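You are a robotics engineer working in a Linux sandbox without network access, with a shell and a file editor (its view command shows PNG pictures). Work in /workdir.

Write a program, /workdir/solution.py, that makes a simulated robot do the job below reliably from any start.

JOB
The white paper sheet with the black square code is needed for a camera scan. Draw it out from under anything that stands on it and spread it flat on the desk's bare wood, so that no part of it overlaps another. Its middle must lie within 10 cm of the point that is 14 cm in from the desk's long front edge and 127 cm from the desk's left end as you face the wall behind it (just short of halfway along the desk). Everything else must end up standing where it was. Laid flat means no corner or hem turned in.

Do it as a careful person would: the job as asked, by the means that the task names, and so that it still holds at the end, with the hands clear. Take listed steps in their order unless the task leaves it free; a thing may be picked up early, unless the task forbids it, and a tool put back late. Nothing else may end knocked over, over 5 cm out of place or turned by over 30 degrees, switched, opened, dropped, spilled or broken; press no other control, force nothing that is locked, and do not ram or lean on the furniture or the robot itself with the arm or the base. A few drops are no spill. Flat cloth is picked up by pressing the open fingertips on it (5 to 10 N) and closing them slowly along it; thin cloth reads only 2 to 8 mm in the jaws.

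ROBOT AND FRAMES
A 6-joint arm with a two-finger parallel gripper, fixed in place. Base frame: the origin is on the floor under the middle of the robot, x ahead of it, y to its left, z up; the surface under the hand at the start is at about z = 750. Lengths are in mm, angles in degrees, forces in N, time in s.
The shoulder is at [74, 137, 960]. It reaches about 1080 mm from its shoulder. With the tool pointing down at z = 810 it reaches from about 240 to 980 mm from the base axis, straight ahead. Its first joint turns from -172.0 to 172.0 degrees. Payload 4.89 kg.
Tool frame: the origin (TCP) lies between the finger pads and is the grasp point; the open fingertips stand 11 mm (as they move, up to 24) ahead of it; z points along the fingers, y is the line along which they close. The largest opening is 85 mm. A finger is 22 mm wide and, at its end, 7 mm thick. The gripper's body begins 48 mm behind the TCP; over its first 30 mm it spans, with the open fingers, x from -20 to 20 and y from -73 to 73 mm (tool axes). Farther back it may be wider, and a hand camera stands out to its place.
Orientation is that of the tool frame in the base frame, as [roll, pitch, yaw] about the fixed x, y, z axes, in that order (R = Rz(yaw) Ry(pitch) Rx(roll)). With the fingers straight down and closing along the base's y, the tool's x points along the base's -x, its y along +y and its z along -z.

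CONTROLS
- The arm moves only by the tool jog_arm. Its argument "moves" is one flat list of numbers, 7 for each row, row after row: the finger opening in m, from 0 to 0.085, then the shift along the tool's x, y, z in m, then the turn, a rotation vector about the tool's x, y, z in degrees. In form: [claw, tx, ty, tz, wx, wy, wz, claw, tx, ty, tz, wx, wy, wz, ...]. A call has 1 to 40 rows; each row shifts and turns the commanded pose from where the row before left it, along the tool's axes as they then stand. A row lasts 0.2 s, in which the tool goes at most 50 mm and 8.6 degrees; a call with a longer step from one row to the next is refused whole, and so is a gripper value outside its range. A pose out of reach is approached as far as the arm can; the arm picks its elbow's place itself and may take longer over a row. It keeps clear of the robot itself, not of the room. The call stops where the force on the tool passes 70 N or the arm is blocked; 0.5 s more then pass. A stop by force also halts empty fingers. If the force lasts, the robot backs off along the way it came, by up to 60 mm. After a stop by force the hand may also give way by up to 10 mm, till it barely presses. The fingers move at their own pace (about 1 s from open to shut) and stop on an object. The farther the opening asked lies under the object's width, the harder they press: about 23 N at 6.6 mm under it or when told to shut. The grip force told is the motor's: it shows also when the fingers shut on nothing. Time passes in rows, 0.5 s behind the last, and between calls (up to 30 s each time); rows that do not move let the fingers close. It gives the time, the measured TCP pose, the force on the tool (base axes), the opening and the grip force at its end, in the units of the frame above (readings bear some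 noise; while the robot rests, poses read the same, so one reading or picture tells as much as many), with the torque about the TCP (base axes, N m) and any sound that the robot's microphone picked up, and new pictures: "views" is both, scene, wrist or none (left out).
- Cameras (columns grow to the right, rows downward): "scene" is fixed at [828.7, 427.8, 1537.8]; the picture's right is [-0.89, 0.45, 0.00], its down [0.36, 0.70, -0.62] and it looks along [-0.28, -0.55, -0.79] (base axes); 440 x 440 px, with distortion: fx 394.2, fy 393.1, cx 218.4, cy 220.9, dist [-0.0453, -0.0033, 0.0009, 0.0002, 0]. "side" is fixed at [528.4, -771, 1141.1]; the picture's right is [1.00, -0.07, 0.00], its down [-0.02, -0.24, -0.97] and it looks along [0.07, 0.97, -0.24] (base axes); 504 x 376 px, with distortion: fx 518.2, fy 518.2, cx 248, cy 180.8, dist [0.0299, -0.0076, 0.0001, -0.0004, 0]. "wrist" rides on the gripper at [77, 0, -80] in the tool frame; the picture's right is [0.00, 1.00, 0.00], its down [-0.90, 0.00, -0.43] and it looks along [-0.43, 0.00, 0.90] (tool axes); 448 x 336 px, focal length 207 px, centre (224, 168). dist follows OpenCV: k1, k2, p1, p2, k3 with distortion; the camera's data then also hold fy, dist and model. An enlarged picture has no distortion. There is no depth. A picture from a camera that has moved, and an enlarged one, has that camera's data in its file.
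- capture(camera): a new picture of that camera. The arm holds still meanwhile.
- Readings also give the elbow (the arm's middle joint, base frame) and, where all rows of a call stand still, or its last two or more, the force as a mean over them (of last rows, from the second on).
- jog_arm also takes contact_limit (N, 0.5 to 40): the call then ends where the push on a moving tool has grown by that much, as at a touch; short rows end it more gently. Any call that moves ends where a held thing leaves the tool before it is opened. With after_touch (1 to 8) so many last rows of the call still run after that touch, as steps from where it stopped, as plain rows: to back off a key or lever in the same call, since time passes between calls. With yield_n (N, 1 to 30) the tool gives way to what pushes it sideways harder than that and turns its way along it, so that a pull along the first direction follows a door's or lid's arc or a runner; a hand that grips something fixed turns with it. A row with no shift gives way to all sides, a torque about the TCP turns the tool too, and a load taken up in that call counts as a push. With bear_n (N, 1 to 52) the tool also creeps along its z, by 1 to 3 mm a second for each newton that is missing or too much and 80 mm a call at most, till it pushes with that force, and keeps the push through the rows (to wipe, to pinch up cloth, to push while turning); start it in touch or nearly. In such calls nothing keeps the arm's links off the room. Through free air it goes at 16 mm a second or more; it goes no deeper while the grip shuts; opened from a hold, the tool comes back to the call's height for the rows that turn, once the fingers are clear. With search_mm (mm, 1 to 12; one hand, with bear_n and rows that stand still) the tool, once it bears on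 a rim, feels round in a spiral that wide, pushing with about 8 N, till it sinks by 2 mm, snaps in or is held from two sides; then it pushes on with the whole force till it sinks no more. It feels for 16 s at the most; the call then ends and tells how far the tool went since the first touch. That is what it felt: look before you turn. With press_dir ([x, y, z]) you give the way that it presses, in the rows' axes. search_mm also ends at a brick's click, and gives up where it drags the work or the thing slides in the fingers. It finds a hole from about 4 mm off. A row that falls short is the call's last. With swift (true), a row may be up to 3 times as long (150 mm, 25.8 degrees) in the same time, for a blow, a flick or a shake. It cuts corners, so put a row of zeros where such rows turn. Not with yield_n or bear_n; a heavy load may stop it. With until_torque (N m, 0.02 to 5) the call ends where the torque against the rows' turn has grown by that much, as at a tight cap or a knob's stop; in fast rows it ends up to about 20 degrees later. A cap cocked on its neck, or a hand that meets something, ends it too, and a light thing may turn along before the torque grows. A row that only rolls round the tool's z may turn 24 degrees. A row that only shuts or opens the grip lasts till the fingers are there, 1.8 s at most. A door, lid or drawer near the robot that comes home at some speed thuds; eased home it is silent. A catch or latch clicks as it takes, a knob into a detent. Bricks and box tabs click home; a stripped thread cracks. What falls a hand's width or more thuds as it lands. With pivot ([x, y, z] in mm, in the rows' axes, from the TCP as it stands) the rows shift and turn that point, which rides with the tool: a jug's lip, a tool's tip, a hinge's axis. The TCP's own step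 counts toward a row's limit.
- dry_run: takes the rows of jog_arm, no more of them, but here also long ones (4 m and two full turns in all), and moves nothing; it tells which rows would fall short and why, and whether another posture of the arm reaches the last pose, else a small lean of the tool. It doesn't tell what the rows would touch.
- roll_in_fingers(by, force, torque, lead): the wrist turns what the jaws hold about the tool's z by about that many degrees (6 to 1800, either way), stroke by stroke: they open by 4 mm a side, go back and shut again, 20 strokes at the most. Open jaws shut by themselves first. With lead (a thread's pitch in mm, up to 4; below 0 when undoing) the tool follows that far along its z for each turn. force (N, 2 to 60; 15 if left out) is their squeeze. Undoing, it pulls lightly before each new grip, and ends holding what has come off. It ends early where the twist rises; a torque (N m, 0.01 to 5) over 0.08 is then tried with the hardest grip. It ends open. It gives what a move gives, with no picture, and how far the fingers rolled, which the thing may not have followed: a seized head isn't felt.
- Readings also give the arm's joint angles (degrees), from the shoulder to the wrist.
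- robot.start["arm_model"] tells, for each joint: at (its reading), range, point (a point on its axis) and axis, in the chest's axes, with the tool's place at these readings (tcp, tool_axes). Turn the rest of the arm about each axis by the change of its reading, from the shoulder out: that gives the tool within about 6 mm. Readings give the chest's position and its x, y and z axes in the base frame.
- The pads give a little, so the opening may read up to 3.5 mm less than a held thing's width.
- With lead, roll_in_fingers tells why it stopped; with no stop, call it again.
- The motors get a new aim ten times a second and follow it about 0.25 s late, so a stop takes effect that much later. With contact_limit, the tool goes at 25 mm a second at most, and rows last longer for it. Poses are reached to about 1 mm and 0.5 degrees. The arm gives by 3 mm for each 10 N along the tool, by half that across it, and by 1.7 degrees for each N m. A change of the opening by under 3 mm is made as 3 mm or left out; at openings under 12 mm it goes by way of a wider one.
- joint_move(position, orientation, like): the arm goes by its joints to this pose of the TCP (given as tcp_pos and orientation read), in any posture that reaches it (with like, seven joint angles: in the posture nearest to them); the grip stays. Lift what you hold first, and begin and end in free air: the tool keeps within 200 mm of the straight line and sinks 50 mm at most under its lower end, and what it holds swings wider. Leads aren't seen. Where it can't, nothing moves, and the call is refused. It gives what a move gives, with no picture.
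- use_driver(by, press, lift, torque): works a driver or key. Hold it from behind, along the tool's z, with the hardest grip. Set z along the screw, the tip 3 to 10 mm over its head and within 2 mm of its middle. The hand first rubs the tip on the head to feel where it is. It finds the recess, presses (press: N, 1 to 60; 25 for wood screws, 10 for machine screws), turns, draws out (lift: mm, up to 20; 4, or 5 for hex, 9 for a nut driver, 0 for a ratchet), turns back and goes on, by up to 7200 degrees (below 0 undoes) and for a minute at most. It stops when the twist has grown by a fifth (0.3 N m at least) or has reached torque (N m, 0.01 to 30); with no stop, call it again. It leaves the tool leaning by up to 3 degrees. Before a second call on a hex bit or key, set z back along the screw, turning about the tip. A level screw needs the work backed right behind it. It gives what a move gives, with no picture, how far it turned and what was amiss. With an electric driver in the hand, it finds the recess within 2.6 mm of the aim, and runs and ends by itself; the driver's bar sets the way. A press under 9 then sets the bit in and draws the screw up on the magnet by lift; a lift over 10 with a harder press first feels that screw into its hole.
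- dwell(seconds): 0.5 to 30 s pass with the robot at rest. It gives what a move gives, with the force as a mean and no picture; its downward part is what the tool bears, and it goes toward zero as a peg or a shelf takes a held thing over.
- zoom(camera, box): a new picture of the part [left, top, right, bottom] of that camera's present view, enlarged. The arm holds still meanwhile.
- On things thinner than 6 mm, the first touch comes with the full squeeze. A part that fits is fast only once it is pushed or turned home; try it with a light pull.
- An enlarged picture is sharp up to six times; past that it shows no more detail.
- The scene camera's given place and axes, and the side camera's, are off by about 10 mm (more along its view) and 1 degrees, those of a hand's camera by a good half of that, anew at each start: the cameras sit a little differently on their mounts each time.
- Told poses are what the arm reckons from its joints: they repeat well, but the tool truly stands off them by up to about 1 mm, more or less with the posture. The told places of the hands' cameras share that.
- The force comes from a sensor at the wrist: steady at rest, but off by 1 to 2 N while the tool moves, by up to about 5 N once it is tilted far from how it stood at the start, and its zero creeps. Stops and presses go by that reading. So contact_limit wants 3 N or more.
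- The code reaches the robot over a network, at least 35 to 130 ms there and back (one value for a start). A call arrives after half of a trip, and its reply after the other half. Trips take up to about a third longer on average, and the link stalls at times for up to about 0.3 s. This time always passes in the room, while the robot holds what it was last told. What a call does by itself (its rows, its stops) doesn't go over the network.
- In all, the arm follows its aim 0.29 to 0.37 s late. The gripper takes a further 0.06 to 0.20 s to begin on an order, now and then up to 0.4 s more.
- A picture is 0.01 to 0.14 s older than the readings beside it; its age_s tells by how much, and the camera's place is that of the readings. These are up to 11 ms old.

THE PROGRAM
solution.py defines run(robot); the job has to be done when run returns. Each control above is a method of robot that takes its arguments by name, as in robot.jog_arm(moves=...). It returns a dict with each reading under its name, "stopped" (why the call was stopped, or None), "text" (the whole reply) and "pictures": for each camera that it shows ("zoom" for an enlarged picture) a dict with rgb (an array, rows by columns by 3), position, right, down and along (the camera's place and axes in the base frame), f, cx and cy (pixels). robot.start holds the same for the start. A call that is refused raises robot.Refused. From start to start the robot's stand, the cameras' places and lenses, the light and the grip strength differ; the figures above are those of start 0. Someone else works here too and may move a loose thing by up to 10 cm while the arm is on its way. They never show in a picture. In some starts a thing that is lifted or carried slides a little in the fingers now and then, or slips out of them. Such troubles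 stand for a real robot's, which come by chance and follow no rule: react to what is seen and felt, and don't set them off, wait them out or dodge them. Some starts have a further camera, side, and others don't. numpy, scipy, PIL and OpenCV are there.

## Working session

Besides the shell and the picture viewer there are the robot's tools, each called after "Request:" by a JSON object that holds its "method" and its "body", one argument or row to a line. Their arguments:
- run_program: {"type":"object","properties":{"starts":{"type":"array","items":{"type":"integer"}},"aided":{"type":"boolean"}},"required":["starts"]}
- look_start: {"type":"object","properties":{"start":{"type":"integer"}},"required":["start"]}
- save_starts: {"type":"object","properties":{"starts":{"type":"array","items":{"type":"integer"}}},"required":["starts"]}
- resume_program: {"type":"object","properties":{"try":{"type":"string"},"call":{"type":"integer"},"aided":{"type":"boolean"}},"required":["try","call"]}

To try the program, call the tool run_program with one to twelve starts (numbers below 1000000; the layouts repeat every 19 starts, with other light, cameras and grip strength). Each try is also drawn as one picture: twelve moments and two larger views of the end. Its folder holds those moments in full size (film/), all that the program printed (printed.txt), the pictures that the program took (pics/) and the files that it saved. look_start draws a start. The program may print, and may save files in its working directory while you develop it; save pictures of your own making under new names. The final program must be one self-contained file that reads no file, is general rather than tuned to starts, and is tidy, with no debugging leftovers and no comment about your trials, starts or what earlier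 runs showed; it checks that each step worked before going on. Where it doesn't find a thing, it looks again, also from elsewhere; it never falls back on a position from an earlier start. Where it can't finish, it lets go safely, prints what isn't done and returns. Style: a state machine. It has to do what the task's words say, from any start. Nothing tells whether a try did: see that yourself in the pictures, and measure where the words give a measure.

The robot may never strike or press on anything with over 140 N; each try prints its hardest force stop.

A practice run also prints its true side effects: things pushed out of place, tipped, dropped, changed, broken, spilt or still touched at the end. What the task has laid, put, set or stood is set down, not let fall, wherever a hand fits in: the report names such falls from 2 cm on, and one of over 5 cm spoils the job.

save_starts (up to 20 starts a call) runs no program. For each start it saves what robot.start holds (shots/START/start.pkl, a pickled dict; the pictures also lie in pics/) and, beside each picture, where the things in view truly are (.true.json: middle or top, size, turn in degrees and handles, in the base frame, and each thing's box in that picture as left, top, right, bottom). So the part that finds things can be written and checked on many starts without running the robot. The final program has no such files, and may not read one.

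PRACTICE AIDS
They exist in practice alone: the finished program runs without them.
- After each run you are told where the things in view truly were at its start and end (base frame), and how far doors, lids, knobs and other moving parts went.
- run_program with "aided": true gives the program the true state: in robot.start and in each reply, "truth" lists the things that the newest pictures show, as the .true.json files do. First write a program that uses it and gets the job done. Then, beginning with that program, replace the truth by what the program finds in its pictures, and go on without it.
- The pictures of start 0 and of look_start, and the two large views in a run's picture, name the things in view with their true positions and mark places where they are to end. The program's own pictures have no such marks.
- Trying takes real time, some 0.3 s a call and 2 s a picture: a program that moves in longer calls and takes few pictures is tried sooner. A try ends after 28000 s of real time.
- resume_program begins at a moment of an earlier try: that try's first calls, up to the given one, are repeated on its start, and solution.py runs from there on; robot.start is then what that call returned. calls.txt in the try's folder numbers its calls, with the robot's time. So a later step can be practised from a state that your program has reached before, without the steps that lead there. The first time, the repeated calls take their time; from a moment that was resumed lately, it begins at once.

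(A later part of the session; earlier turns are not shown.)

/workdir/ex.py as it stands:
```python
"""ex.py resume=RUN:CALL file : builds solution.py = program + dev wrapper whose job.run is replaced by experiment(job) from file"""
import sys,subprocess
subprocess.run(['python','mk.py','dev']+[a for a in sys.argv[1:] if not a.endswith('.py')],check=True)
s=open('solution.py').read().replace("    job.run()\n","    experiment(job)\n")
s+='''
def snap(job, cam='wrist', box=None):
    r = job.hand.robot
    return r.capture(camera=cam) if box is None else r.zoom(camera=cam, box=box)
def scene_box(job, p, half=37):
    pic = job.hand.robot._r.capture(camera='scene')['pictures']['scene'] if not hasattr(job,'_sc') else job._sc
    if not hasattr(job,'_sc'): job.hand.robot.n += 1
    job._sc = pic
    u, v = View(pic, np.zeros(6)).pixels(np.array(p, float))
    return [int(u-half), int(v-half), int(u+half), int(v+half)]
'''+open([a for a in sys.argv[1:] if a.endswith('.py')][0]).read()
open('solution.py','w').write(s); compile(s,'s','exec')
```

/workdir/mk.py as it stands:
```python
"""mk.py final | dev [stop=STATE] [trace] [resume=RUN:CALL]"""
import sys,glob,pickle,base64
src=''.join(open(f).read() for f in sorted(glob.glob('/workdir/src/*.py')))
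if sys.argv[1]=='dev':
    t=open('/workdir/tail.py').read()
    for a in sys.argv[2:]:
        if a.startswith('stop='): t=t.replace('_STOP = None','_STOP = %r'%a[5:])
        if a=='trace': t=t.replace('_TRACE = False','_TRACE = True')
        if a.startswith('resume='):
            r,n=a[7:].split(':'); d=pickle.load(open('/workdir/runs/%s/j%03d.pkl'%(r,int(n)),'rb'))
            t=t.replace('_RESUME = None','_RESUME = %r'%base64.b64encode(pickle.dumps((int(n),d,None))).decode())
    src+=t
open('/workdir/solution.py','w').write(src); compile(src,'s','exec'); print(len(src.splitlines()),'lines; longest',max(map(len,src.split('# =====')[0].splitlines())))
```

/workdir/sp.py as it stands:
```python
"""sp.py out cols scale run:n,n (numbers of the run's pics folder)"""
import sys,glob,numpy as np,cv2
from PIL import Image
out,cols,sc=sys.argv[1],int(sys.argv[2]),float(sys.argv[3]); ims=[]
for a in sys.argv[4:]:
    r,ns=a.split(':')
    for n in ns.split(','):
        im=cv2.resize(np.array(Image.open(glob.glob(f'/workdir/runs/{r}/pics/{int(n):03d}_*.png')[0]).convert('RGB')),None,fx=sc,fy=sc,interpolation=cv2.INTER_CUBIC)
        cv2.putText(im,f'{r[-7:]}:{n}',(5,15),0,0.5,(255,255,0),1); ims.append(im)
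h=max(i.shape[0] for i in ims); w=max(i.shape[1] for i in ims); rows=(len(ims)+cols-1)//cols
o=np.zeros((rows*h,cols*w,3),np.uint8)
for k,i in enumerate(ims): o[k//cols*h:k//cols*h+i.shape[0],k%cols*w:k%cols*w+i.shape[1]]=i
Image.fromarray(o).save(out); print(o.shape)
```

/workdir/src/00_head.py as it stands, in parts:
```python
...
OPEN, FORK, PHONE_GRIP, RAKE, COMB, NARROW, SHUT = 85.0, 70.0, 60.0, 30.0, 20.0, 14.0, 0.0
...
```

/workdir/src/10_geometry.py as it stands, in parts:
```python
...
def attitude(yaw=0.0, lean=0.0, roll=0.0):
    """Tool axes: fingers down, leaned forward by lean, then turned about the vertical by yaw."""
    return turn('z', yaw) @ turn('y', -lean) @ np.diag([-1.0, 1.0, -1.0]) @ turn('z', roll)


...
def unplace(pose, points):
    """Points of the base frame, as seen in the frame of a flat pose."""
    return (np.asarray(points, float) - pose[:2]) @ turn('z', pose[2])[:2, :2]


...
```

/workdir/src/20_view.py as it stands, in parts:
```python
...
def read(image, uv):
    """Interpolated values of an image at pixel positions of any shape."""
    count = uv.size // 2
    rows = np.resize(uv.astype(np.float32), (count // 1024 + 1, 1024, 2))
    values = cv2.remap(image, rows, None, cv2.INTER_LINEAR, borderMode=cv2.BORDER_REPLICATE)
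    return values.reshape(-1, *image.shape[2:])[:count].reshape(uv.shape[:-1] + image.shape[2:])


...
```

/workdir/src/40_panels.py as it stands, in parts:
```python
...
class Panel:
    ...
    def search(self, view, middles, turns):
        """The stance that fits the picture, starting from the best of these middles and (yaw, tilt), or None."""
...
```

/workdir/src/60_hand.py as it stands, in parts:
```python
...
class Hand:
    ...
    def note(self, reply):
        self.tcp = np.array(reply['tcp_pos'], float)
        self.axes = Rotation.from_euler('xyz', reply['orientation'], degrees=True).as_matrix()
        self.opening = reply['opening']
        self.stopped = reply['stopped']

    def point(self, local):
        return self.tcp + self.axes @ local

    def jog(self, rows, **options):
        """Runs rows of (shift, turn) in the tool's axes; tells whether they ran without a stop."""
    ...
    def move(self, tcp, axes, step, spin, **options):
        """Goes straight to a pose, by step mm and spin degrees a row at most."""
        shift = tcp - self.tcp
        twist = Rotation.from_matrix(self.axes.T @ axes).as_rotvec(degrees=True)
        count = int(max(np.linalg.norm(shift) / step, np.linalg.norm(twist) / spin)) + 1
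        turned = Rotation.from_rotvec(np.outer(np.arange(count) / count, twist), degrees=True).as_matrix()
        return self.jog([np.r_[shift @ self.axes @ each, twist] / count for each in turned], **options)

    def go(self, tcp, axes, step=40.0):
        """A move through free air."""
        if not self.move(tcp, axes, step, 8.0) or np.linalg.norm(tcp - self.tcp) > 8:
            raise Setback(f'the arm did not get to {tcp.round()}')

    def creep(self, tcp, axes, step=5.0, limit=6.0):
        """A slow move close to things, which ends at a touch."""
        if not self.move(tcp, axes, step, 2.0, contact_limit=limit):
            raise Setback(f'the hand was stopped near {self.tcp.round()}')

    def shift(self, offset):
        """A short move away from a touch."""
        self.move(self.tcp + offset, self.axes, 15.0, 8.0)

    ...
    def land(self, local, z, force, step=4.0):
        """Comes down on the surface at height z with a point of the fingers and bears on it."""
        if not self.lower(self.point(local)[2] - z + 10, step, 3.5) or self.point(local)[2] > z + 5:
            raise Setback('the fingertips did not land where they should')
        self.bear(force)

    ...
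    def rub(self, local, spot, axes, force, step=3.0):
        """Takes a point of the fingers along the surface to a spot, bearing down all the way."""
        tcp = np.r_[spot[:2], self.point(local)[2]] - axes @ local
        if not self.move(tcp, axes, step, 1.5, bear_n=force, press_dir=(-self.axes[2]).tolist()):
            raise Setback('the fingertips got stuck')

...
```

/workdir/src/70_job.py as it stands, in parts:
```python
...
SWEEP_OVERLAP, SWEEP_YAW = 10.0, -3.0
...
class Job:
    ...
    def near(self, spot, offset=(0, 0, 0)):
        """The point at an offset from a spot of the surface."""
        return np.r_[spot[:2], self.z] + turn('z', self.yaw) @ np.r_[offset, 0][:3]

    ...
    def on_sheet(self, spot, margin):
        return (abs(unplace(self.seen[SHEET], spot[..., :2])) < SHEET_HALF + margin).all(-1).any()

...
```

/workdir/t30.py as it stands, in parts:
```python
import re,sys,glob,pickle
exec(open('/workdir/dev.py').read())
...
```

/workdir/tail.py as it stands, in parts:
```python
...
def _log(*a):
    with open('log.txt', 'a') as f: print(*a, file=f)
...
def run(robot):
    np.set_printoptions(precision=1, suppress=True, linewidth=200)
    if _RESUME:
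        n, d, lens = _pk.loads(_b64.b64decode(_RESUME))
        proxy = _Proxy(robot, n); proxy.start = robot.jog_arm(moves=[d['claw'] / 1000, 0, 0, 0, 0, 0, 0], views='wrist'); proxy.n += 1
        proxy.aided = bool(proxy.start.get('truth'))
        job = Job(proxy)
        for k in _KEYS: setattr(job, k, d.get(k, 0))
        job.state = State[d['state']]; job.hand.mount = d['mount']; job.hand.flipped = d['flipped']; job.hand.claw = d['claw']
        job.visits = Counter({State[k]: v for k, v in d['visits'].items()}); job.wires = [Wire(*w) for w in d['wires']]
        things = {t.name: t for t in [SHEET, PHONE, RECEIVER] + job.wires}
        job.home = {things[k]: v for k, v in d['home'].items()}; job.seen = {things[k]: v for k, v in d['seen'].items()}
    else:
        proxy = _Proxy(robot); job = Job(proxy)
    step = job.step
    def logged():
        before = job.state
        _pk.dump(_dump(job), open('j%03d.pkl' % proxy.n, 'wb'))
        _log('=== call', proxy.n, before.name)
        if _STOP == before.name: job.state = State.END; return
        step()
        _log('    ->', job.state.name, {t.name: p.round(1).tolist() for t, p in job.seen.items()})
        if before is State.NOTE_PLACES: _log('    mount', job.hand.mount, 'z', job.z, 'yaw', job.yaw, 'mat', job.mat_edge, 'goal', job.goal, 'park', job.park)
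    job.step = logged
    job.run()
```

View /workdir/pics/a.png

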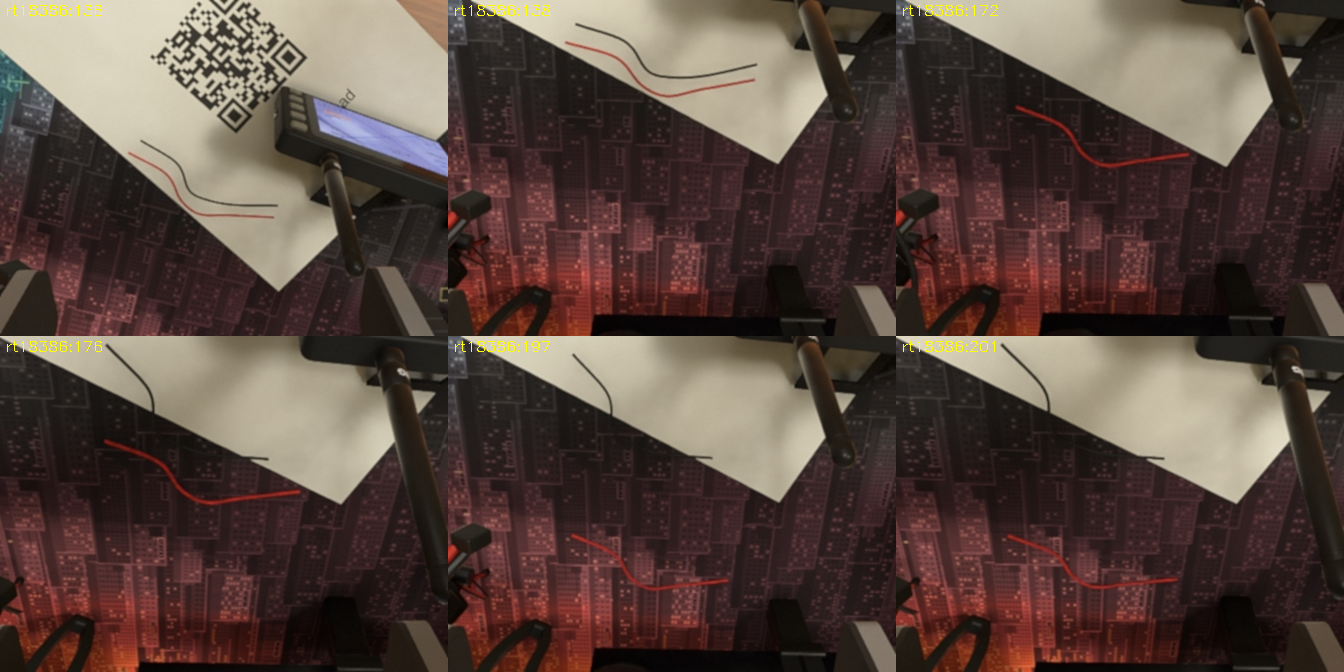

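```bash
cd /workdir && python sp.py pics/a.png 2 1.5 070_start18386:169,174; ls runs/070_start18386/film; cat cl.py; cat wl.sh
```

```text
(504, 1344, 3)
00_0s.png
01_28s.png
02_66s.png
03_88s.png
04_120s.png
05_155s.png
06_208s.png
07_263s.png
08_334s.png
09_413s.png
10_537s.png
11_640s.png
import sys,glob,pickle,cv2,numpy as np
rows=[]
for run in sys.argv[1:]:
    ims=[]
    for f in sorted(glob.glob(f'/workdir/runs/{run}/v*.pkl'))[:4]:
        im=pickle.load(open(f,'rb'))['rgb'][160:235,170:280].astype(np.float32)
        ims.append(cv2.resize((255*(im/255)**0.6).astype(np.uint8),None,fx=3.3,fy=3.3,interpolation=cv2.INTER_CUBIC))
    rows.append(np.hstack(ims))
cv2.imwrite('/workdir/pics/w.png',np.vstack(rows)[...,::-1])
#!/bin/bash
python - "$@" <<'P'
import sys,re
for run in sys.argv[1:]:
  for l in open(f'/workdir/runs/{run}/log.txt'):
    w=' '.join(sorted(re.findall(r'(?:black|red j)\(.*?\)',l)))
    if l.startswith('#'): print(l.rstrip(),end=' ')
    elif 'capture' in l or 'zoom' in l: print(w)
P
```

View /workdir/pics/a.png

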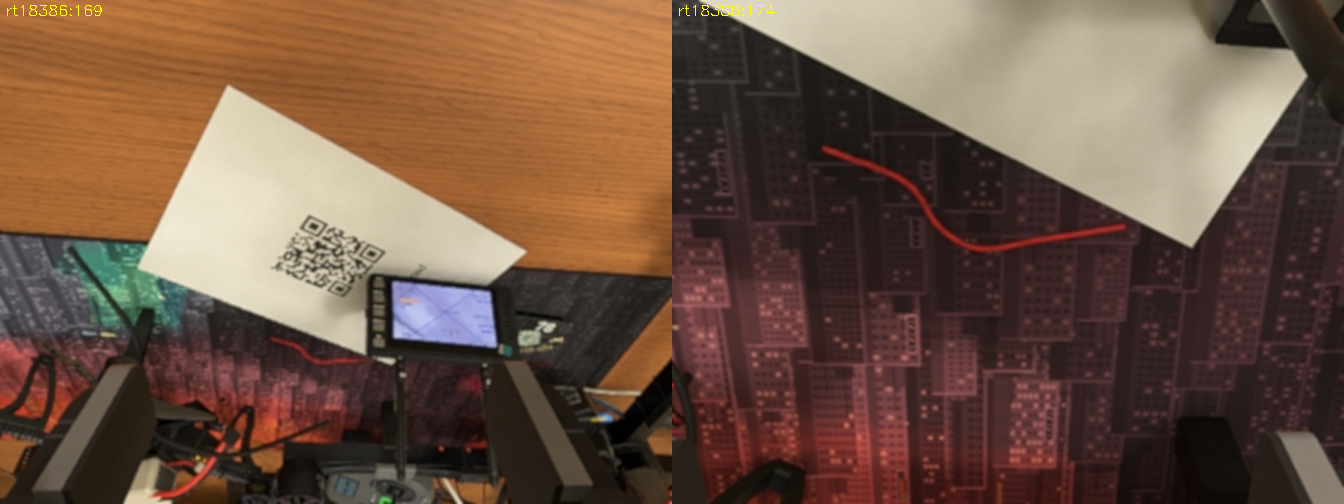

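```bash
cd /workdir && ls runs/068_start33/j*.pkl runs/068_start34/j*.pkl runs/067_start28/j*.pkl | xargs -n1 basename | tr '\n' ' '; sed -n '/=== call 96/,/^108/p' runs/068_start33/log.txt | cut -c1-170
cat > e1.py <<'P'
FRONT = np.array([-11.0, 0.0, 24.0])
GAP, LEAN = 0.4, -1.5
def experiment(job):
    hand = job.hand
    end = min((job.home[w] for w in job.wires), key=job.depth)
    start = min((job.seen[w] for w in job.wires), key=job.depth)
    lane = np.r_[job.near(end, (0, -3))[:2], job.yaw]
    ahead, aside = unplace(lane, start[:2])
    toe = lambda ahead, up=0.0: job.near(lane, (ahead, np.interp(ahead, (-140, -80), (np.clip(aside, -4, 4), 0)), up))
    axes = attitude(job.yaw + SWEEP_YAW, LEAN)
    hand.claw = COMB
    hand.go(toe(-120, 210), attitude(job.yaw + SWEEP_YAW))
    hand.creep(toe(-120, 45), axes)
    first = ahead - 9
    hand.creep(toe(first, 8) - axes @ FRONT, axes)
    hand.land(FRONT, job.z, 3.0, step=2.0); snap(job)
    z = hand.point(FRONT)[2] + GAP
    _log('# z0', z - GAP, 'jobz', job.z)
    for a in first + np.array([0, 0, 10, 20, 30, 40, 50, 60]):
        hand.move(np.r_[toe(a)[:2], z] - axes @ FRONT, axes, 2.5, 2.0, contact_limit=4.0)
        _log('# toe', hand.point(FRONT), 'dz %.2f' % (hand.point(FRONT)[2] - z + GAP))
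    snap(job)
    hand.shift([0, 0, 8]); snap(job)
P
python ex.py trace resume=068_start33:96 e1.py
```

```text
j000.pkl j002.pkl j015.pkl j019.pkl j027.pkl j064.pkl j066.pkl j083.pkl j092.pkl j094.pkl j096.pkl j125.pkl j147.pkl j149.pkl j000.pkl j002.pkl j015.pkl j019.pkl j027.pkl j064.pkl j066.pkl j083.pkl j092.pkl j094.pkl j096.pkl j125.pkl j147.pkl j149.pkl j000.pkl j002.pkl j015.pkl j019.pkl j027.pkl j064.pkl j066.pkl j083.pkl j092.pkl j094.pkl j096.pkl j125.pkl j147.pkl j149.pkl === call 96 RETURN_WIRES
 97 154.0 jog [876.3, 26.0, 992.1] [-180.0, 0.0, -175.6] F [-0.1, 0.0, 0.5] op 85.3 0.0    
 98 zoom sheet(781,18,-25.7 top754 c0=752) big(1034,14) small(856,-156) video(809,126,793 y-2 t73) black(875,27,754 a-9 top754) red j(886,24,754 a-7 top754)
 99 158.6 jog [899.7, 31.1, 962.1] [180.0, 0.0, 177.7] F [-0.6, -0.2, 0.5] op 19.7 0.1    
100 165.8 jog [900.2, 31.1, 797.2] [180.0, 0.0, 177.2] F [0.5, 0.3, 1.1] op 19.7 0.0 {'contact_limit': 6.0}   sheet(781,18,-25.7 top754 c0=752) red j(886,24,754 a-7 top75
101 167.3 jog [887.1, 31.7, 784.9] [179.8, 0.7, 177.2] F [-0.5, 0.2, 0.8] op 19.7 0.0 {'contact_limit': 6.0}   sheet(781,18,-25.7 top754 c0=752) red j(886,24,754 a-7 top7
102 169.1 jog [886.8, 31.9, 779.5] [179.8, 0.7, 177.2] F [-0.3, -0.1, 1.6] op 19.7 0.0 {'contact_limit': 3.5} stopped in row 6: the force on the tool changed by as much a
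103 170.4 jog [886.8, 31.9, 779.3] [179.8, 0.7, 177.2] F [-0.3, -0.3, 2.9] op 19.7 0.1 {'bear_n': 3.0}   sheet(781,18,-25.7 top754 c0=752) red j(886,24,754 a-8 top755) bl
104 172.4 jog [902.3, 31.6, 779.4] [-179.9, 1.0, 177.2] F [-2.0, 0.0, 4.2] op 19.7 0.0 {'bear_n': 3.0}   sheet(781,18,-25.7 top754 c0=752) red j(896,25,754 a-13 top755) b
105 173.3 jog [902.1, 31.6, 787.3] [-179.9, 1.0, 177.7] F [-0.3, 0.0, 0.0] op 19.7 0.1    
106 174.3 jog [897.8, 30.9, 784.2] [-179.9, 1.1, 177.2] F [0.0, -0.6, 0.7] op 19.7 0.1 {'contact_limit': 6.0}   sheet(781,18,-25.7 top754 c0=752) red j(896,25,754 a-13 to
107 175.8 jog [897.9, 31.0, 779.5] [-179.9, 1.0, 177.2] F [0.1, -0.4, 1.7] op 19.7 0.0 {'contact_limit': 3.5} stopped in row 5: the force on the tool changed by as much a
108 177.1 jog [897.9, 31.0, 779.4] [-179.9, 1.1, 177.2] F [0.1, -0.4, 3.3] op 19.7 0.0 {'bear_n': 3.0}   sheet(781,18,-25.7 top754 c0=752) red j(896,25,754 a-13 top755) b
1318 lines; longest 113
```

Request:
{"method": "resume_program", "body": {
  "try": "068_start33",
  "call": 96,
  "aided": true
}}

```text
start 33: the program ran to its end; ended at 180 s after 18 calls; force stops 0; side effects: phone was pushed out of place; picture: runs/071_start33/film.png
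truly, at the start (base frame, mm): marker sheet middle [917.0, 13.0, 753.0], its own corners [[877.0, 190.0, 753.0], [763.0, -84.0, 753.0], [957.0, -165.0, 753.0], [1071.0, 109.0, 754.0]], 100% lying open; desk front strip top [600.0, -370.0, 750.0], turned -90.0 degrees; aisle side propeller middle [851.0, -140.0, 870.0], turned -90.0 degrees; aisle side small motor middle [857.0, -156.0, 857.0], turned to 0.0 degrees (shut 0.0, open 360.0)
truly, at the end (base frame, mm): marker sheet middle [782.0, 18.0, 752.0], its own corners [[751.0, 197.0, 752.0], [623.0, -70.0, 750.0], [812.0, -161.0, 753.0], [940.0, 107.0, 753.0]], 100% lying open; desk front strip top [600.0, -370.0, 750.0], turned -90.0 degrees; red jumper wire middle [913.0, 23.0, 754.0]; black jumper wire middle [909.0, 27.0, 754.0]; receiver stand middle [849.0, 125.0, 770.0], turned to 58.0 degrees (shut 0.0, open 58.0); receiver power button middle [807.0, 65.0, 825.0], slid to -0.0 (shut 0.0, open 1.0); receiver search button middle [803.0, 65.0, 811.0], slid to -0.0 (shut 0.0, open 1.0); receiver band button middle [799.0, 65.0, 798.0], slid to -0.0 (shut 0.0, open 1.0); receiver channel button middle [795.0, 65.0, 784.0], slid to -0.0 (shut 0.0, open 1.0); desk mat middle [983.0, -78.0, 751.0], turned -88.0 degrees; receiver record button middle [791.0, 65.0, 771.0], slid to -0.0 (shut 0.0, open 1.0); inner whip aerial middle [830.0, 84.0, 875.0], turned to -0.1 degrees (shut 0.0, open 75.0); inner heavy motor middle [1034.0, 14.0, 864.0], turned to -0.0 degrees (shut 0.0, open 360.0); video receiver middle [809.0, 126.0, 793.0], turned -92.0 degrees; propeller nut middle [1034.0, 14.0, 911.0], turned -90.0 degrees; inner small motor middle [1071.0, -32.0, 857.0], turned to -0.0 degrees (shut 0.0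, open 360.0)
truly, parts that move: aisle side small motor turns from 0 (shut) to 360 (open) degrees: 0 at the start, 0 to 0 on the way, 0 at the end; battery strap turns from 0 (shut) to 150 (open) degrees: -0 at the start, -0 to -0 on the way, -0 at the end; receiver power button slides from 0 (shut) to 1 (open) mm: -0 at the start, -0 to -0 on the way, -0 at the end; receiver search button slides from 0 (shut) to 1 (open) mm: -0 at the start, -0 to -0 on the way, -0 at the end; receiver band button slides from 0 (shut) to 1 (open) mm: -0 at the start, -0 to -0 on the way, -0 at the end; outer small motor turns from 0 (shut) to 360 (open) degrees: -0 at the start, -0 to -0 on the way, -0 at the end; phone stand turns from 0 (shut) to 44 (open) degrees: 44 at the start, 43.8 to 44 on the way, 43.8 at the end; receiver channel button slides from 0 (shut) to 1 (open) mm: -0 at the start, -0 to -0 on the way, -0 at the end
```

```bash
cd /workdir && cat > wx.sh <<'E'
#!/bin/bash
python - "$@" <<'P'
import sys,re
for run in sys.argv[1:]:
  print('##',run)
  for l in open(f'/workdir/runs/{run}/log.txt'):
    w=' '.join(sorted(re.findall(r'(?:black|red j)\(.*?\)',l))).replace('black','b').replace('red j','r'); s=re.search(r'sheet\((\S+)',l); s=s.group(1) if s else ''
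    m=re.match(r'\s*(\d+) \S+ jog \[(.*?)\] \[(.*?)\] F \[(.*?)\] op (\S+)',l)
    if m: last='%s ori[%s] F[%s] %s %s %s'%(m.group(1),m.group(3),m.group(4),w,s,'STOP' if 'touch' in l or 'contact' in l.split('}')[-1] else '')
    if l.startswith('# toe'): print(l.rstrip()[2:],last)
    elif l.startswith('#'): print(l.rstrip())
    elif 'capture' in l or 'zoom' in l: print('   see',w,s)
P
E
chmod +x wx.sh; ./wx.sh $(ls runs | tail -1)
```

```text
## 071_start33
   see b(875,27,754 a-9 top754) r(886,24,754 a-7 top754) 781,18,-25.7
# z0 754.9023653722778 jobz 752.3141836308051
toe [875.4  32.  754.9] dz 0.00 104 ori[-179.8, -1.6, 177.4] F[-0.1, 0.2, 2.9] b(875,27,754 a-9 top754) r(886,24,754 a-7 top754) 781,18,-25.7 
toe [875.5  32.1 755. ] dz 0.05 105 ori[179.8, -1.3, 177.4] F[-1.0, -0.1, 2.9] b(875,27,754 a-9 top754) r(886,24,754 a-7 top754) 781,18,-25.7 
toe [885.   31.2 754.9] dz 0.00 106 ori[-179.8, -1.6, 177.4] F[-0.4, 0.4, 0.2] b(878,27,754 a-7 top754) r(886,24,754 a-8 top754) 782,18,-25.6 
toe [895.4  31.7 755.2] dz 0.25 107 ori[179.8, -1.3, 177.4] F[-0.3, -0.1, 0.6] b(887,27,754 a-8 top754) r(889,24,754 a-10 top754) 782,18,-25.6 
toe [905.1  30.  755.3] dz 0.38 108 ori[-179.8, -1.7, 177.4] F[-0.7, 0.4, 0.3] b(897,26,754 a-9 top754) r(899,23,754 a-11 top754) 782,18,-25.6 
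toe [915.3  31.2 755.6] dz 0.74 109 ori[179.8, -1.4, 177.4] F[-0.5, -0.3, 0.8] b(904,27,754 a-12 top754) r(906,24,754 a-15 top754) 782,18,-25.6 
toe [918.4  30.6 755.8] dz 0.94 110 ori[179.8, -1.4, 177.4] F[-0.2, 0.0, 1.0] b(904,27,754 a-12 top754) r(906,24,754 a-15 top754) 782,18,-25.6 
toe [928.7  29.4 755.6] dz 0.74 111 ori[179.8, -1.4, 177.4] F[-0.4, -0.4, 1.4] b(908,27,754 a-14 top754) r(913,23,754 a-15 top754) 782,18,-25.6 
   see b(908,27,754 a-14 top754) r(913,23,754 a-15 top754) 782,18,-25.6
   see b(909,27,754 a-14 top754) r(913,23,754 a-15 top754) 782,18,-25.6
```

```bash
cd /workdir && grep -E "^(109|110|111) " runs/071_start33/log.txt | cut -c1-230; python - <<'P'
s=open('mk.py').read()
s=s.replace("""            r,n=a[7:].split(':'); d=pickle.load(open('/workdir/runs/%s/j%03d.pkl'%(r,int(n)),'rb'))
            t=t.replace('_RESUME = None','_RESUME = %r'%base64.b64encode(pickle.dumps((int(n),d,None))).decode())""",
"""            items=[]
            for one in a[7:].split(','):
                r,n=one.split(':'); d=pickle.load(open('/workdir/runs/%s/j%03d.pkl'%(r,int(n)),'rb'))
                lines=[l for l in open('/workdir/runs/%s/log.txt'%r) if re.match(r'\\s*\\d+ \\S+ (jog|joi)',l) and int(l.split()[0])<=int(n)]
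                items.append((int(n),d,eval(re.search(r'\\[.*?\\]',lines[-1]).group(0))))
            t=t.replace('_RESUME = None','_RESUME = %r'%base64.b64encode(pickle.dumps(items)).decode())""").replace('import sys,','import re,sys,')
open('mk.py','w').write(s)
s=open('tail.py').read()
s=s.replace("n, d, lens = _pk.loads(_b64.b64decode(_RESUME))","n, d, _ = min(_pk.loads(_b64.b64decode(_RESUME)), key=lambda i: np.linalg.norm(np.array(i[2]) - robot.start['tcp_pos']) if 'tcp_pos' in robot.start else 0)")
open('tail.py','w').write(s)
P
cat > e1.py <<'P'
FRONT = np.array([-11.0, 0.0, 24.0])
LEAN, EXTRA = -6.0, 1.0
def experiment(job):
    hand = job.hand
    end = min((job.home[w] for w in job.wires), key=job.depth)
    start = min((job.seen[w] for w in job.wires), key=job.depth)
    lane = np.r_[job.near(end, (0, -3))[:2], job.yaw]
    ahead, aside = unplace(lane, start[:2])
    toe = lambda ahead, up=0.0: job.near(lane, (ahead, np.interp(ahead, (-140, -80), (np.clip(aside, -4, 4), 0)), up))
    axes = attitude(job.yaw + SWEEP_YAW, LEAN)
    edge = next(h for h in range(-150, -30) if not job.on_sheet(toe(h), 14))
    hand.claw = COMB
    hand.go(toe(-120, 210), attitude(job.yaw + SWEEP_YAW))
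    hand.creep(toe(-120, 45), axes)
    first = ahead - 9
    hand.creep(toe(first, 8) - axes @ FRONT, axes)
    zero = hand.robot.dwell(seconds=0.5)['contact_force'][2]
    force = max(1.0, zero + EXTRA)
    hand.land(FRONT, job.z, force, step=2.0)
    z = hand.point(FRONT)[2]
    _log('# z0', z, 'jobz', job.z, 'zero', zero, 'edge', toe(edge))
    for a in np.linspace(first, edge + 10, 7)[1:]:
        hand.rub(FRONT, toe(a), axes, force, step=2.5)
        _log('# toe', hand.point(FRONT), 'dz %.2f' % (hand.point(FRONT)[2] - z))
    hand.shift([-3, 0, 8]); snap(job)
P
python ex.py trace resume=068_start33:96 e1.py
```

```text
109 175.5 jog [904.9, 31.6, 779.9] [179.8, -1.4, 177.4] F [-0.5, -0.3, 0.8] op 19.7 0.0 {'contact_limit': 4.0}   sheet(782,18,-25.6 top754 c0=752) black(904,27,754 a-12 top754) red j(906,24,754 a-15 top754) video(809,126,793 y-2 t
110 176.9 jog [908.0, 31.0, 780.1] [179.8, -1.4, 177.4] F [-0.2, 0.0, 1.0] op 19.7 0.1 {'contact_limit': 4.0} stopped in row 4: the force on the tool changed by as much as was aske  sheet(782,18,-25.6 top754 c0=752) black(904,27,7
111 178.8 jog [918.3, 29.8, 779.9] [179.8, -1.4, 177.4] F [-0.4, -0.4, 1.4] op 19.7 0.0 {'contact_limit': 4.0} stopped in row 7: the force on the tool changed by as much as was aske  sheet(782,18,-25.6 top754 c0=752) red j(913,23,
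1318 lines; longest 113
```

Request:
{"method": "resume_program", "body": {
  "try": "068_start33",
  "call": 96,
  "aided": true
}}

```text
start 33: the program ran to its end; ended at 178 s after 15 calls; force stops 0; side effects: phone was pushed out of place; black jumper was pushed out of place; picture: runs/072_start33/film.png
truly, at the start (base frame, mm): marker sheet middle [917.0, 13.0, 753.0], its own corners [[877.0, 190.0, 753.0], [763.0, -84.0, 753.0], [957.0, -165.0, 753.0], [1071.0, 109.0, 754.0]], 100% lying open; desk front strip top [600.0, -370.0, 750.0], turned -90.0 degrees; aisle side propeller middle [851.0, -140.0, 870.0], turned -90.0 degrees; aisle side small motor middle [857.0, -156.0, 857.0], turned to 0.0 degrees (shut 0.0, open 360.0)
truly, at the end (base frame, mm): marker sheet middle [797.0, 11.0, 752.0], its own corners [[751.0, 187.0, 753.0], [646.0, -90.0, 750.0], [842.0, -165.0, 753.0], [948.0, 112.0, 753.0]], 100% lying open; desk front strip top [600.0, -370.0, 750.0], turned -90.0 degrees; black jumper wire middle [921.0, 25.0, 754.0]; red jumper wire middle [923.0, 23.0, 754.0]; receiver search button middle [814.0, 59.0, 811.0], slid to -0.0 (shut 0.0, open 1.0); receiver power button middle [818.0, 59.0, 825.0], slid to -0.0 (shut 0.0, open 1.0); receiver band button middle [810.0, 59.0, 798.0], slid to -0.0 (shut 0.0, open 1.0); receiver stand middle [855.0, 123.0, 770.0], turned to 58.0 degrees (shut 0.0, open 58.0); receiver channel button middle [806.0, 59.0, 784.0], slid to -0.0 (shut 0.0, open 1.0); receiver record button middle [801.0, 59.0, 771.0], slid to -0.0 (shut 0.0, open 1.0); inner whip aerial middle [840.0, 80.0, 875.0], turned to -0.1 degrees (shut 0.0, open 75.0); desk mat middle [983.0, -78.0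, 751.0], turned -88.0 degrees; video receiver middle [815.0, 121.0, 793.0], turned -88.0 degrees; inner heavy motor middle [1034.0, 14.0, 864.0], turned to -0.0 degrees (shut 0.0, open 360.0); propeller nut middle [1034.0, 14.0, 911.0], turned -90.0 degrees; outer whip aerial middle [837.0, 157.0, 877.0], turned to -0.1 degrees (shut 0.0, open 75.0)
truly, parts that move: aisle side small motor turns from 0 (shut) to 360 (open) degrees: 0 at the start, 0 to 0 on the way, 0 at the end; inner whip aerial turns from 0 (shut) to 75 (open) degrees: -0.1 at the start, -0.1 to -0.1 on the way, -0.1 at the end; receiver power button slides from 0 (shut) to 1 (open) mm: -0 at the start, -0 to -0 on the way, -0 at the end; outer whip aerial turns from 0 (shut) to 75 (open) degrees: -0.1 at the start, -0.1 to -0.1 on the way, -0.1 at the end; receiver search button slides from 0 (shut) to 1 (open) mm: -0 at the start, -0 to -0 on the way, -0 at the end; receiver band button slides from 0 (shut) to 1 (open) mm: -0 at the start, -0 to -0 on the way, -0 at the end; receiver channel button slides from 0 (shut) to 1 (open) mm: -0 at the start, -0 to -0 on the way, -0 at the end; inner heavy motor turns from 0 (shut) to 360 (open) degrees: -0 at the start, -0 to -0 on the way, -0 at the end
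```

```bash
cd /workdir && ./wx.sh $(ls runs | tail -1)
```

```text
## 072_start33
# z0 754.7378959804036 jobz 752.3141836308051 zero 0.6 edge [919.3  29.9 752.3]
toe [884.9  31.5 754.8] dz 0.06 104 ori[-179.8, -5.9, 177.4] F[-0.3, 0.0, 0.7] b(878,27,754 a-7 top754) r(888,25,754 a-7 top754) 784,17,-24.9 
toe [893.   31.6 754.7] dz -0.06 105 ori[-179.8, -6.0, 177.4] F[-2.0, 0.3, 3.0] b(886,27,754 a-6 top754) r(892,25,754 a-5 top754) 788,15,-23.4 
toe [902.1  30.8 755.1] dz 0.33 106 ori[179.5, -6.1, 177.5] F[-0.8, -0.2, 0.6] b(895,26,754 a-6 top754) r(897,25,754 a-6 top754) 791,14,-22.5 
toe [911.3  30.1 754.7] dz -0.06 107 ori[-179.8, -6.0, 177.4] F[-1.2, -0.5, 2.7] b(904,25,754 a-6 top755) r(906,25,754 a-7 top754) 795,12,-21.3 
toe [920.3  29.9 754.7] dz -0.04 108 ori[179.7, -5.9, 177.5] F[-1.4, -0.1, 1.5] b(913,25,754 a-7 top755) r(915,24,754 a-8 top754) 797,11,-20.9 
toe [929.2  29.1 754.8] dz 0.01 109 ori[-179.8, -6.2, 177.0] F[-1.8, -0.3, 1.3] b(921,25,754 a-7 top755) r(923,23,754 a-9 top754) 797,11,-20.9 
   see b(921,25,754 a-8 top754) r(923,23,754 a-10 top754) 797,11,-20.9
```

```bash
cd /workdir && cat > e1.py <<'P'
FRONT = np.array([-11.0, 0.0, 24.0])
LEAN = -6.0
def experiment(job):
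    hand = job.hand
    end = min((job.home[w] for w in job.wires), key=job.depth)
    start = min((job.seen[w] for w in job.wires), key=job.depth)
    lane = np.r_[job.near(end, (0, -3))[:2], job.yaw]
    ahead, aside = unplace(lane, start[:2])
    toe = lambda ahead, up=0.0: job.near(lane, (ahead, np.interp(ahead, (-140, -80), (np.clip(aside, -4, 4), 0)), up))
    axes = attitude(job.yaw + SWEEP_YAW, LEAN)
    hand.claw = COMB
    hand.go(toe(-120, 210), attitude(job.yaw + SWEEP_YAW))
    hand.creep(toe(-120, 45), axes)
    first = ahead - 9
    hand.creep(toe(first, 10) - axes @ FRONT, axes)
    def rel(v, n=1):
        hand.jog([np.r_[np.array(v, float) @ axes / n, 0, 0, 0]] * n)
        return hand.point(FRONT)
    def series(name, v, k, n=1):
        p = np.array([hand.point(FRONT)] + [rel(v, n) for _ in range(k)])
        _log('#', name, 'x', ' '.join('%.1f' % a for a in p[:, 0])); _log('#   z', ' '.join('%.2f' % a for a in p[:, 2])); _log('#   y', ' '.join('%.1f' % a for a in p[:, 1]))
    series('down .2', [0, 0, -0.2], 10)
    series('up .2', [0, 0, 0.2], 10)
    series('fwd 3', [3, 0, 0], 16)
    series('back 12', [-12, 0, 0], 4, 4)
    series('down .5', [0, 0, -0.5], 4)
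    series('fwd 6', [6, 0, 0], 8, 2)
    series('back 48', [-48, 0, 0], 1, 8)
    series('fwd 12', [12, 0, 0], 4, 4)
P
python ex.py resume=068_start33:96 e1.py
```

```text
1318 lines; longest 113
```

Request:
{"method": "resume_program", "body": {
  "try": "068_start33",
  "call": 96
}}

```text
start 33: the program ran to its end; ended at 222 s after 61 calls; force stops 0; side effects: phone was pushed out of place; picture: runs/073_start33/film.png
truly, at the start (base frame, mm): marker sheet middle [917.0, 13.0, 753.0], its own corners [[877.0, 190.0, 753.0], [763.0, -84.0, 753.0], [957.0, -165.0, 753.0], [1071.0, 109.0, 754.0]], 100% lying open; desk front strip top [600.0, -370.0, 750.0], turned -90.0 degrees; aisle side propeller middle [851.0, -140.0, 870.0], turned -90.0 degrees; aisle side small motor middle [857.0, -156.0, 857.0], turned to 0.0 degrees (shut 0.0, open 360.0)
truly, at the end (base frame, mm): marker sheet middle [781.0, 18.0, 752.0], its own corners [[751.0, 198.0, 752.0], [622.0, -70.0, 750.0], [811.0, -161.0, 753.0], [940.0, 106.0, 753.0]], 100% lying open; desk front strip top [600.0, -370.0, 750.0], turned -90.0 degrees; red jumper wire middle [886.0, 24.0, 754.0]; black jumper wire middle [875.0, 27.0, 754.0]; receiver stand middle [849.0, 125.0, 770.0], turned to 58.0 degrees (shut 0.0, open 58.0); receiver power button middle [807.0, 65.0, 825.0], slid to -0.0 (shut 0.0, open 1.0); receiver search button middle [803.0, 65.0, 811.0], slid to -0.0 (shut 0.0, open 1.0); receiver band button middle [799.0, 65.0, 798.0], slid to -0.0 (shut 0.0, open 1.0); receiver channel button middle [795.0, 65.0, 784.0], slid to -0.0 (shut 0.0, open 1.0); receiver record button middle [790.0, 65.0, 771.0], slid to -0.0 (shut 0.0, open 1.0);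 desk mat middle [983.0, -78.0, 751.0], turned -88.0 degrees; inner whip aerial middle [830.0, 84.0, 875.0], turned to -0.2 degrees (shut 0.0, open 75.0); video receiver middle [809.0, 126.0, 793.0], turned -92.0 degrees; inner heavy motor middle [1034.0, 14.0, 864.0], turned to -0.0 degrees (shut 0.0, open 360.0); propeller nut middle [1034.0, 14.0, 911.0], turned -90.0 degrees; outer whip aerial middle [834.0, 160.0, 877.0], turned to -0.2 degrees (shut 0.0, open 75.0)
truly, parts that move: aisle side small motor turns from 0 (shut) to 360 (open) degrees: 0 at the start, 0 to 0 on the way, 0 at the end; inner whip aerial turns from 0 (shut) to 75 (open) degrees: -0.1 at the start, -0.2 to -0.1 on the way, -0.2 at the end; receiver power button slides from 0 (shut) to 1 (open) mm: -0 at the start, -0 to -0 on the way, -0 at the end; outer whip aerial turns from 0 (shut) to 75 (open) degrees: -0.1 at the start, -0.2 to -0.1 on the way, -0.2 at the end; receiver search button slides from 0 (shut) to 1 (open) mm: -0 at the start, -0 to -0 on the way, -0 at the end; receiver band button slides from 0 (shut) to 1 (open) mm: -0 at the start, -0 to -0 on the way, -0 at the end; receiver channel button slides from 0 (shut) to 1 (open) mm: -0 at the start, -0 to -0 on the way, -0 at the end; inner heavy motor turns from 0 (shut) to 360 (open) degrees: -0 at the start, -0 to -0 on the way, -0 at the end
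```

```bash
cd /workdir && ./wx.sh $(ls runs | tail -1); sed -n '8,30p' runs/$(ls runs | tail -1)/log.txt | cut -c1-100
```

```text
## 073_start33
# down .2 x 875.2 875.3 875.3 875.3 875.3 875.3 875.2 875.2 875.2 875.2 875.2
#   z 763.22 762.22 762.22 762.22 762.22 762.22 761.32 761.32 761.32 761.32 761.32
#   y 31.9 32.0 32.0 32.0 32.0 32.0 32.0 32.0 32.0 32.0 32.0
# up .2 x 875.2 875.2 875.2 875.2 875.2 875.2 875.2 875.3 875.3 875.3 875.3
#   z 761.32 761.32 761.32 761.32 761.32 761.32 761.32 762.22 762.12 762.12 762.12
#   y 32.0 32.0 32.0 32.0 32.0 32.0 32.0 32.0 32.0 32.0 32.0
# fwd 3 x 875.3 877.8 881.1 884.1 886.9 889.7 892.7 895.9 899.6 901.6 905.4 908.3 910.8 913.8 916.5 920.0 922.9
#   z 762.12 762.52 762.22 762.72 762.52 762.82 762.22 762.52 762.92 762.72 762.62 762.72 762.02 762.22 762.62 762.32 762.32
#   y 32.0 31.8 31.8 31.2 31.6 32.2 31.1 31.7 31.5 31.2 31.2 31.6 31.2 31.6 31.4 31.4 31.6
# back 12 x 922.9 911.3 899.5 887.3 875.2
#   z 762.32 762.42 762.74 762.42 762.12
#   y 31.6 31.8 31.2 31.0 31.8
# down .5 x 875.2 874.8 874.9 874.9 875.0
#   z 762.12 762.32 761.42 761.42 760.32
#   y 31.8 32.2 32.3 32.3 32.2
# fwd 6 x 875.0 880.8 887.4 893.0 899.2 905.9 910.9 916.9 923.0
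#   z 760.32 759.92 760.52 760.32 760.52 760.22 760.32 760.22 760.52
#   y 32.2 31.6 32.1 31.8 31.1 31.5 31.5 31.2 31.0
# back 48 x 923.0 875.2
#   z 760.52 760.64
#   y 31.0 31.3
# fwd 12 x 875.2 886.8 899.1 911.6 923.0
#   z 760.64 760.62 760.52 760.02 760.42
#   y 31.3 30.4 30.9 30.6 30.5
105 168.8 jog [867.1, 32.4, 787.3] [180.0, -6.4, 177.4] F [0.1, 0.4, 0.6] op 19.7 0.1    
106 169.7 jog [867.0, 32.4, 786.4] [180.0, -6.4, 177.4] F [-0.1, 0.0, 0.5] op 19.7 0.0    
107 170.5 jog [867.0, 32.4, 786.4] [180.0, -6.4, 177.4] F [-0.2, -0.1, 0.5] op 19.7 0.0    
108 171.4 jog [867.0, 32.4, 786.4] [180.0, -6.4, 177.4] F [-0.2, -0.1, 0.6] op 19.7 0.0    
109 172.2 jog [867.0, 32.4, 786.4] [180.0, -6.4, 177.4] F [-0.1, 0.0, 0.5] op 19.7 0.0    
110 173.1 jog [867.0, 32.4, 786.4] [180.0, -6.4, 177.4] F [-0.2, -0.1, 0.5] op 19.7 0.1    
# down .2 x 875.2 875.3 875.3 875.3 875.3 875.3 875.2 875.2 875.2 875.2 875.2
#   z 763.22 762.22 762.22 762.22 762.22 762.22 761.32 761.32 761.32 761.32 761.32
#   y 31.9 32.0 32.0 32.0 32.0 32.0 32.0 32.0 32.0 32.0 32.0
111 174.0 jog [867.0, 32.4, 786.4] [180.0, -6.4, 177.4] F [0.0, 0.0, 0.5] op 19.7 0.0    
112 174.8 jog [867.0, 32.4, 786.4] [180.0, -6.4, 177.4] F [-0.2, -0.2, 0.6] op 19.7 0.1    
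113 175.7 jog [867.0, 32.4, 786.4] [180.0, -6.4, 177.4] F [-0.2, 0.1, 0.7] op 19.7 0.1    
114 176.6 jog [867.0, 32.4, 786.4] [180.0, -6.4, 177.4] F [-0.2, 0.0, 0.5] op 19.7 0.1    
115 177.4 jog [867.0, 32.4, 786.4] [180.0, -6.4, 177.4] F [-0.2, 0.1, 0.6] op 19.7 0.0    
116 178.3 jog [867.0, 32.4, 786.4] [180.0, -6.4, 177.4] F [-0.2, -0.1, 0.4] op 19.7 0.0    
117 179.1 jog [867.1, 32.4, 787.3] [180.0, -6.4, 177.4] F [-0.1, 0.4, 0.4] op 19.7 0.1    
118 180.0 jog [867.1, 32.4, 787.2] [180.0, -6.4, 177.4] F [-0.1, 0.1, 0.6] op 19.7 0.1    
119 180.8 jog [867.1, 32.4, 787.2] [180.0, -6.4, 177.4] F [-0.1, 0.1, 0.6] op 19.7 0.0    
120 181.7 jog [867.1, 32.4, 787.2] [180.0, -6.4, 177.4] F [0.0, 0.4, 0.5] op 19.7 0.2    
# up .2 x 875.2 875.2 875.2 875.2 875.2 875.2 875.2 875.3 875.3 875.3 875.3
#   z 761.32 761.32 761.32 761.32 761.32 761.32 761.32 762.22 762.12 762.12 762.12
#   y 32.0 32.0 32.0 32.0 32.0 32.0 32.0 32.0 32.0 32.0 32.0
121 182.6 jog [869.6, 32.2, 787.6] [180.0, -6.4, 177.4] F [-0.5, 0.3, 0.4] op 19.7 0.1    
```

```bash
cd /workdir && sed -i "s/        self.stopped = reply\['stopped'\]/        self.load = reply['contact_force'][2]\n        self.stopped = reply['stopped']/" src/60_hand.py && cat > e1.py <<'P'
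FRONT = np.array([-11.0, 0.0, 24.0])
LEAN, GAP, GAIN, STEP = -6.0, 0.15, 0.5, 7.0
def experiment(job):
    hand = job.hand
    end = min((job.home[w] for w in job.wires), key=job.depth)
    start = min((job.seen[w] for w in job.wires), key=job.depth)
    lane = np.r_[job.near(end, (0, -3))[:2], job.yaw]
    ahead, aside = unplace(lane, start[:2])
    toe = lambda ahead, up=0.0: job.near(lane, (ahead, np.interp(ahead, (-140, -80), (np.clip(aside, -4, 4), 0)), up))
    axes = attitude(job.yaw + SWEEP_YAW, LEAN)
    edge = next(h for h in range(-150, -30) if not job.on_sheet(toe(h), 14))
    hand.claw = COMB
    hand.go(toe(-120, 210), attitude(job.yaw + SWEEP_YAW))
    hand.creep(toe(-120, 45), axes)
    first = ahead - 12
    hand.creep(toe(first, 8) - axes @ FRONT, axes)
    zero = hand.load
    hand.land(FRONT, job.z, 3.0, step=2.0)
    z = hand.point(FRONT)[2]
    _log('# z0', z, 'jobz', job.z, 'zero', zero, 'edge', toe(edge), 'F', hand.load)
    gain = 1.0
    for a in np.arange(first + STEP, edge + 14, STEP):
        gap = hand.point(FRONT)[2] - z - 0.3 * (hand.load - zero)
        hand.move(np.r_[toe(a)[:2], hand.point(FRONT)[2] + gain * (GAP - gap)] - axes @ FRONT, axes, 2.5, 2.0, contact_limit=8.0)
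        gain = GAIN
        _log('# toe', hand.point(FRONT), 'dz %.2f' % (hand.point(FRONT)[2] - z))
    hand.shift([-3, 0, 8]); snap(job)
P
python ex.py trace resume=068_start33:96,067_start28:96,068_start34:96,067_start31:117 e1.py
```

```text
1319 lines; longest 113
```

Request:
{"method": "resume_program", "body": {
  "try": "068_start33",
  "call": 96,
  "aided": true
}}

```text
start 33: the program ran to its end; ended at 179 s after 16 calls; force stops 0; side effects: phone was pushed out of place; picture: runs/074_start33/film.png
truly, at the start (base frame, mm): marker sheet middle [917.0, 13.0, 753.0], its own corners [[877.0, 190.0, 753.0], [763.0, -84.0, 753.0], [957.0, -165.0, 753.0], [1071.0, 109.0, 754.0]], 100% lying open; desk front strip top [600.0, -370.0, 750.0], turned -90.0 degrees; aisle side propeller middle [851.0, -140.0, 870.0], turned -90.0 degrees; aisle side small motor middle [857.0, -156.0, 857.0], turned to 0.0 degrees (shut 0.0, open 360.0)
truly, at the end (base frame, mm): marker sheet middle [787.0, 16.0, 752.0], its own corners [[750.0, 194.0, 752.0], [631.0, -78.0, 750.0], [824.0, -163.0, 753.0], [943.0, 109.0, 753.0]], 100% lying open; desk front strip top [600.0, -370.0, 750.0], turned -90.0 degrees; black jumper wire middle [919.0, 25.0, 754.0]; red jumper wire middle [921.0, 23.0, 754.0]; receiver stand middle [851.0, 124.0, 770.0], turned to 58.0 degrees (shut 0.0, open 58.0); receiver power button middle [811.0, 63.0, 825.0], slid to -0.0 (shut 0.0, open 1.0); receiver search button middle [807.0, 63.0, 811.0], slid to -0.0 (shut 0.0, open 1.0); receiver band button middle [803.0, 63.0, 798.0], slid to -0.0 (shut 0.0, open 1.0); receiver channel button middle [799.0, 63.0, 784.0], slid to -0.0 (shut 0.0, open 1.0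); receiver record button middle [794.0, 63.0, 771.0], slid to -0.0 (shut 0.0, open 1.0); desk mat middle [983.0, -78.0, 751.0], turned -88.0 degrees; inner whip aerial middle [833.0, 83.0, 875.0], turned to -0.1 degrees (shut 0.0, open 75.0); inner heavy motor middle [1034.0, 14.0, 864.0], turned to -0.0 degrees (shut 0.0, open 360.0); video receiver middle [811.0, 125.0, 793.0], turned -90.0 degrees; propeller nut middle [1034.0, 14.0, 911.0], turned -90.0 degrees; outer whip aerial middle [834.0, 160.0, 877.0], turned to -0.1 degrees (shut 0.0, open 75.0)
truly, parts that move: aisle side small motor turns from 0 (shut) to 360 (open) degrees: 0 at the start, 0 to 0 on the way, 0 at the end; inner whip aerial turns from 0 (shut) to 75 (open) degrees: -0.1 at the start, -0.1 to -0.1 on the way, -0.1 at the end; receiver power button slides from 0 (shut) to 1 (open) mm: -0 at the start, -0 to -0 on the way, -0 at the end; outer whip aerial turns from 0 (shut) to 75 (open) degrees: -0.1 at the start, -0.1 to -0.1 on the way, -0.1 at the end; receiver search button slides from 0 (shut) to 1 (open) mm: -0 at the start, -0 to -0 on the way, -0 at the end; receiver band button slides from 0 (shut) to 1 (open) mm: -0 at the start, -0 to -0 on the way, -0 at the end; receiver channel button slides from 0 (shut) to 1 (open) mm: -0 at the start, -0 to -0 on the way, -0 at the end; inner heavy motor turns from 0 (shut) to 360 (open) degrees: -0 at the start, -0 to -0 on the way, -0 at the end
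```

```bash
cd /workdir && ./wx.sh $(ls runs | tail -1) | sed 's/ori\[[^]]*\]//; s/ top754//g; s/,754 / /g'
```

```text
## 074_start33
# z0 754.8234480121491 jobz 752.3141836308051 zero 0.7 edge [919.3  29.9 752.3] F 3.1
toe [878.3  32.3 754.8] dz -0.06 103  F[-1.3, 0.4, 1.4] b(880,27 a-7) r(891,25 a-6) 787,16,-23.6 
toe [886.9  32.1 754.8] dz 0.00 104  F[-0.1, 0.1, 0.6] b(880,27 a-7) r(891,25 a-6) 787,16,-23.6 
toe [893.7  30.9 755.1] dz 0.24 105  F[-1.1, 0.2, 1.0] b(886,26 a-7 top755) r(891,25 a-6) 787,16,-23.6 
toe [900.2  31.  755.2] dz 0.39 106  F[-0.8, 0.1, 1.7] b(892,26 a-7 top755) r(895,25 a-8) 787,16,-23.6 
toe [907.   31.2 755.3] dz 0.44 107  F[-0.5, 0.1, 0.3] b(899,26 a-7 top755) r(901,25 a-8) 787,16,-23.6 
toe [914.9  30.3 755.3] dz 0.46 108  F[-0.9, 0.2, 1.4] b(906,26 a-8 top755) r(908,24 a-9) 787,16,-23.6 
toe [920.5  29.4 755.2] dz 0.36 109  F[-0.9, 0.2, 1.1] b(911,25 a-8 top756) r(914,23 a-10) 787,16,-23.6 
toe [928.5  29.4 755.2] dz 0.33 110  F[-0.9, -0.1, 2.3] b(919,25,755 a-8 top757) r(921,23 a-11) 787,16,-23.6 
   see b(919,25 a-8 top755) r(921,23 a-11) 787,16,-23.6
```

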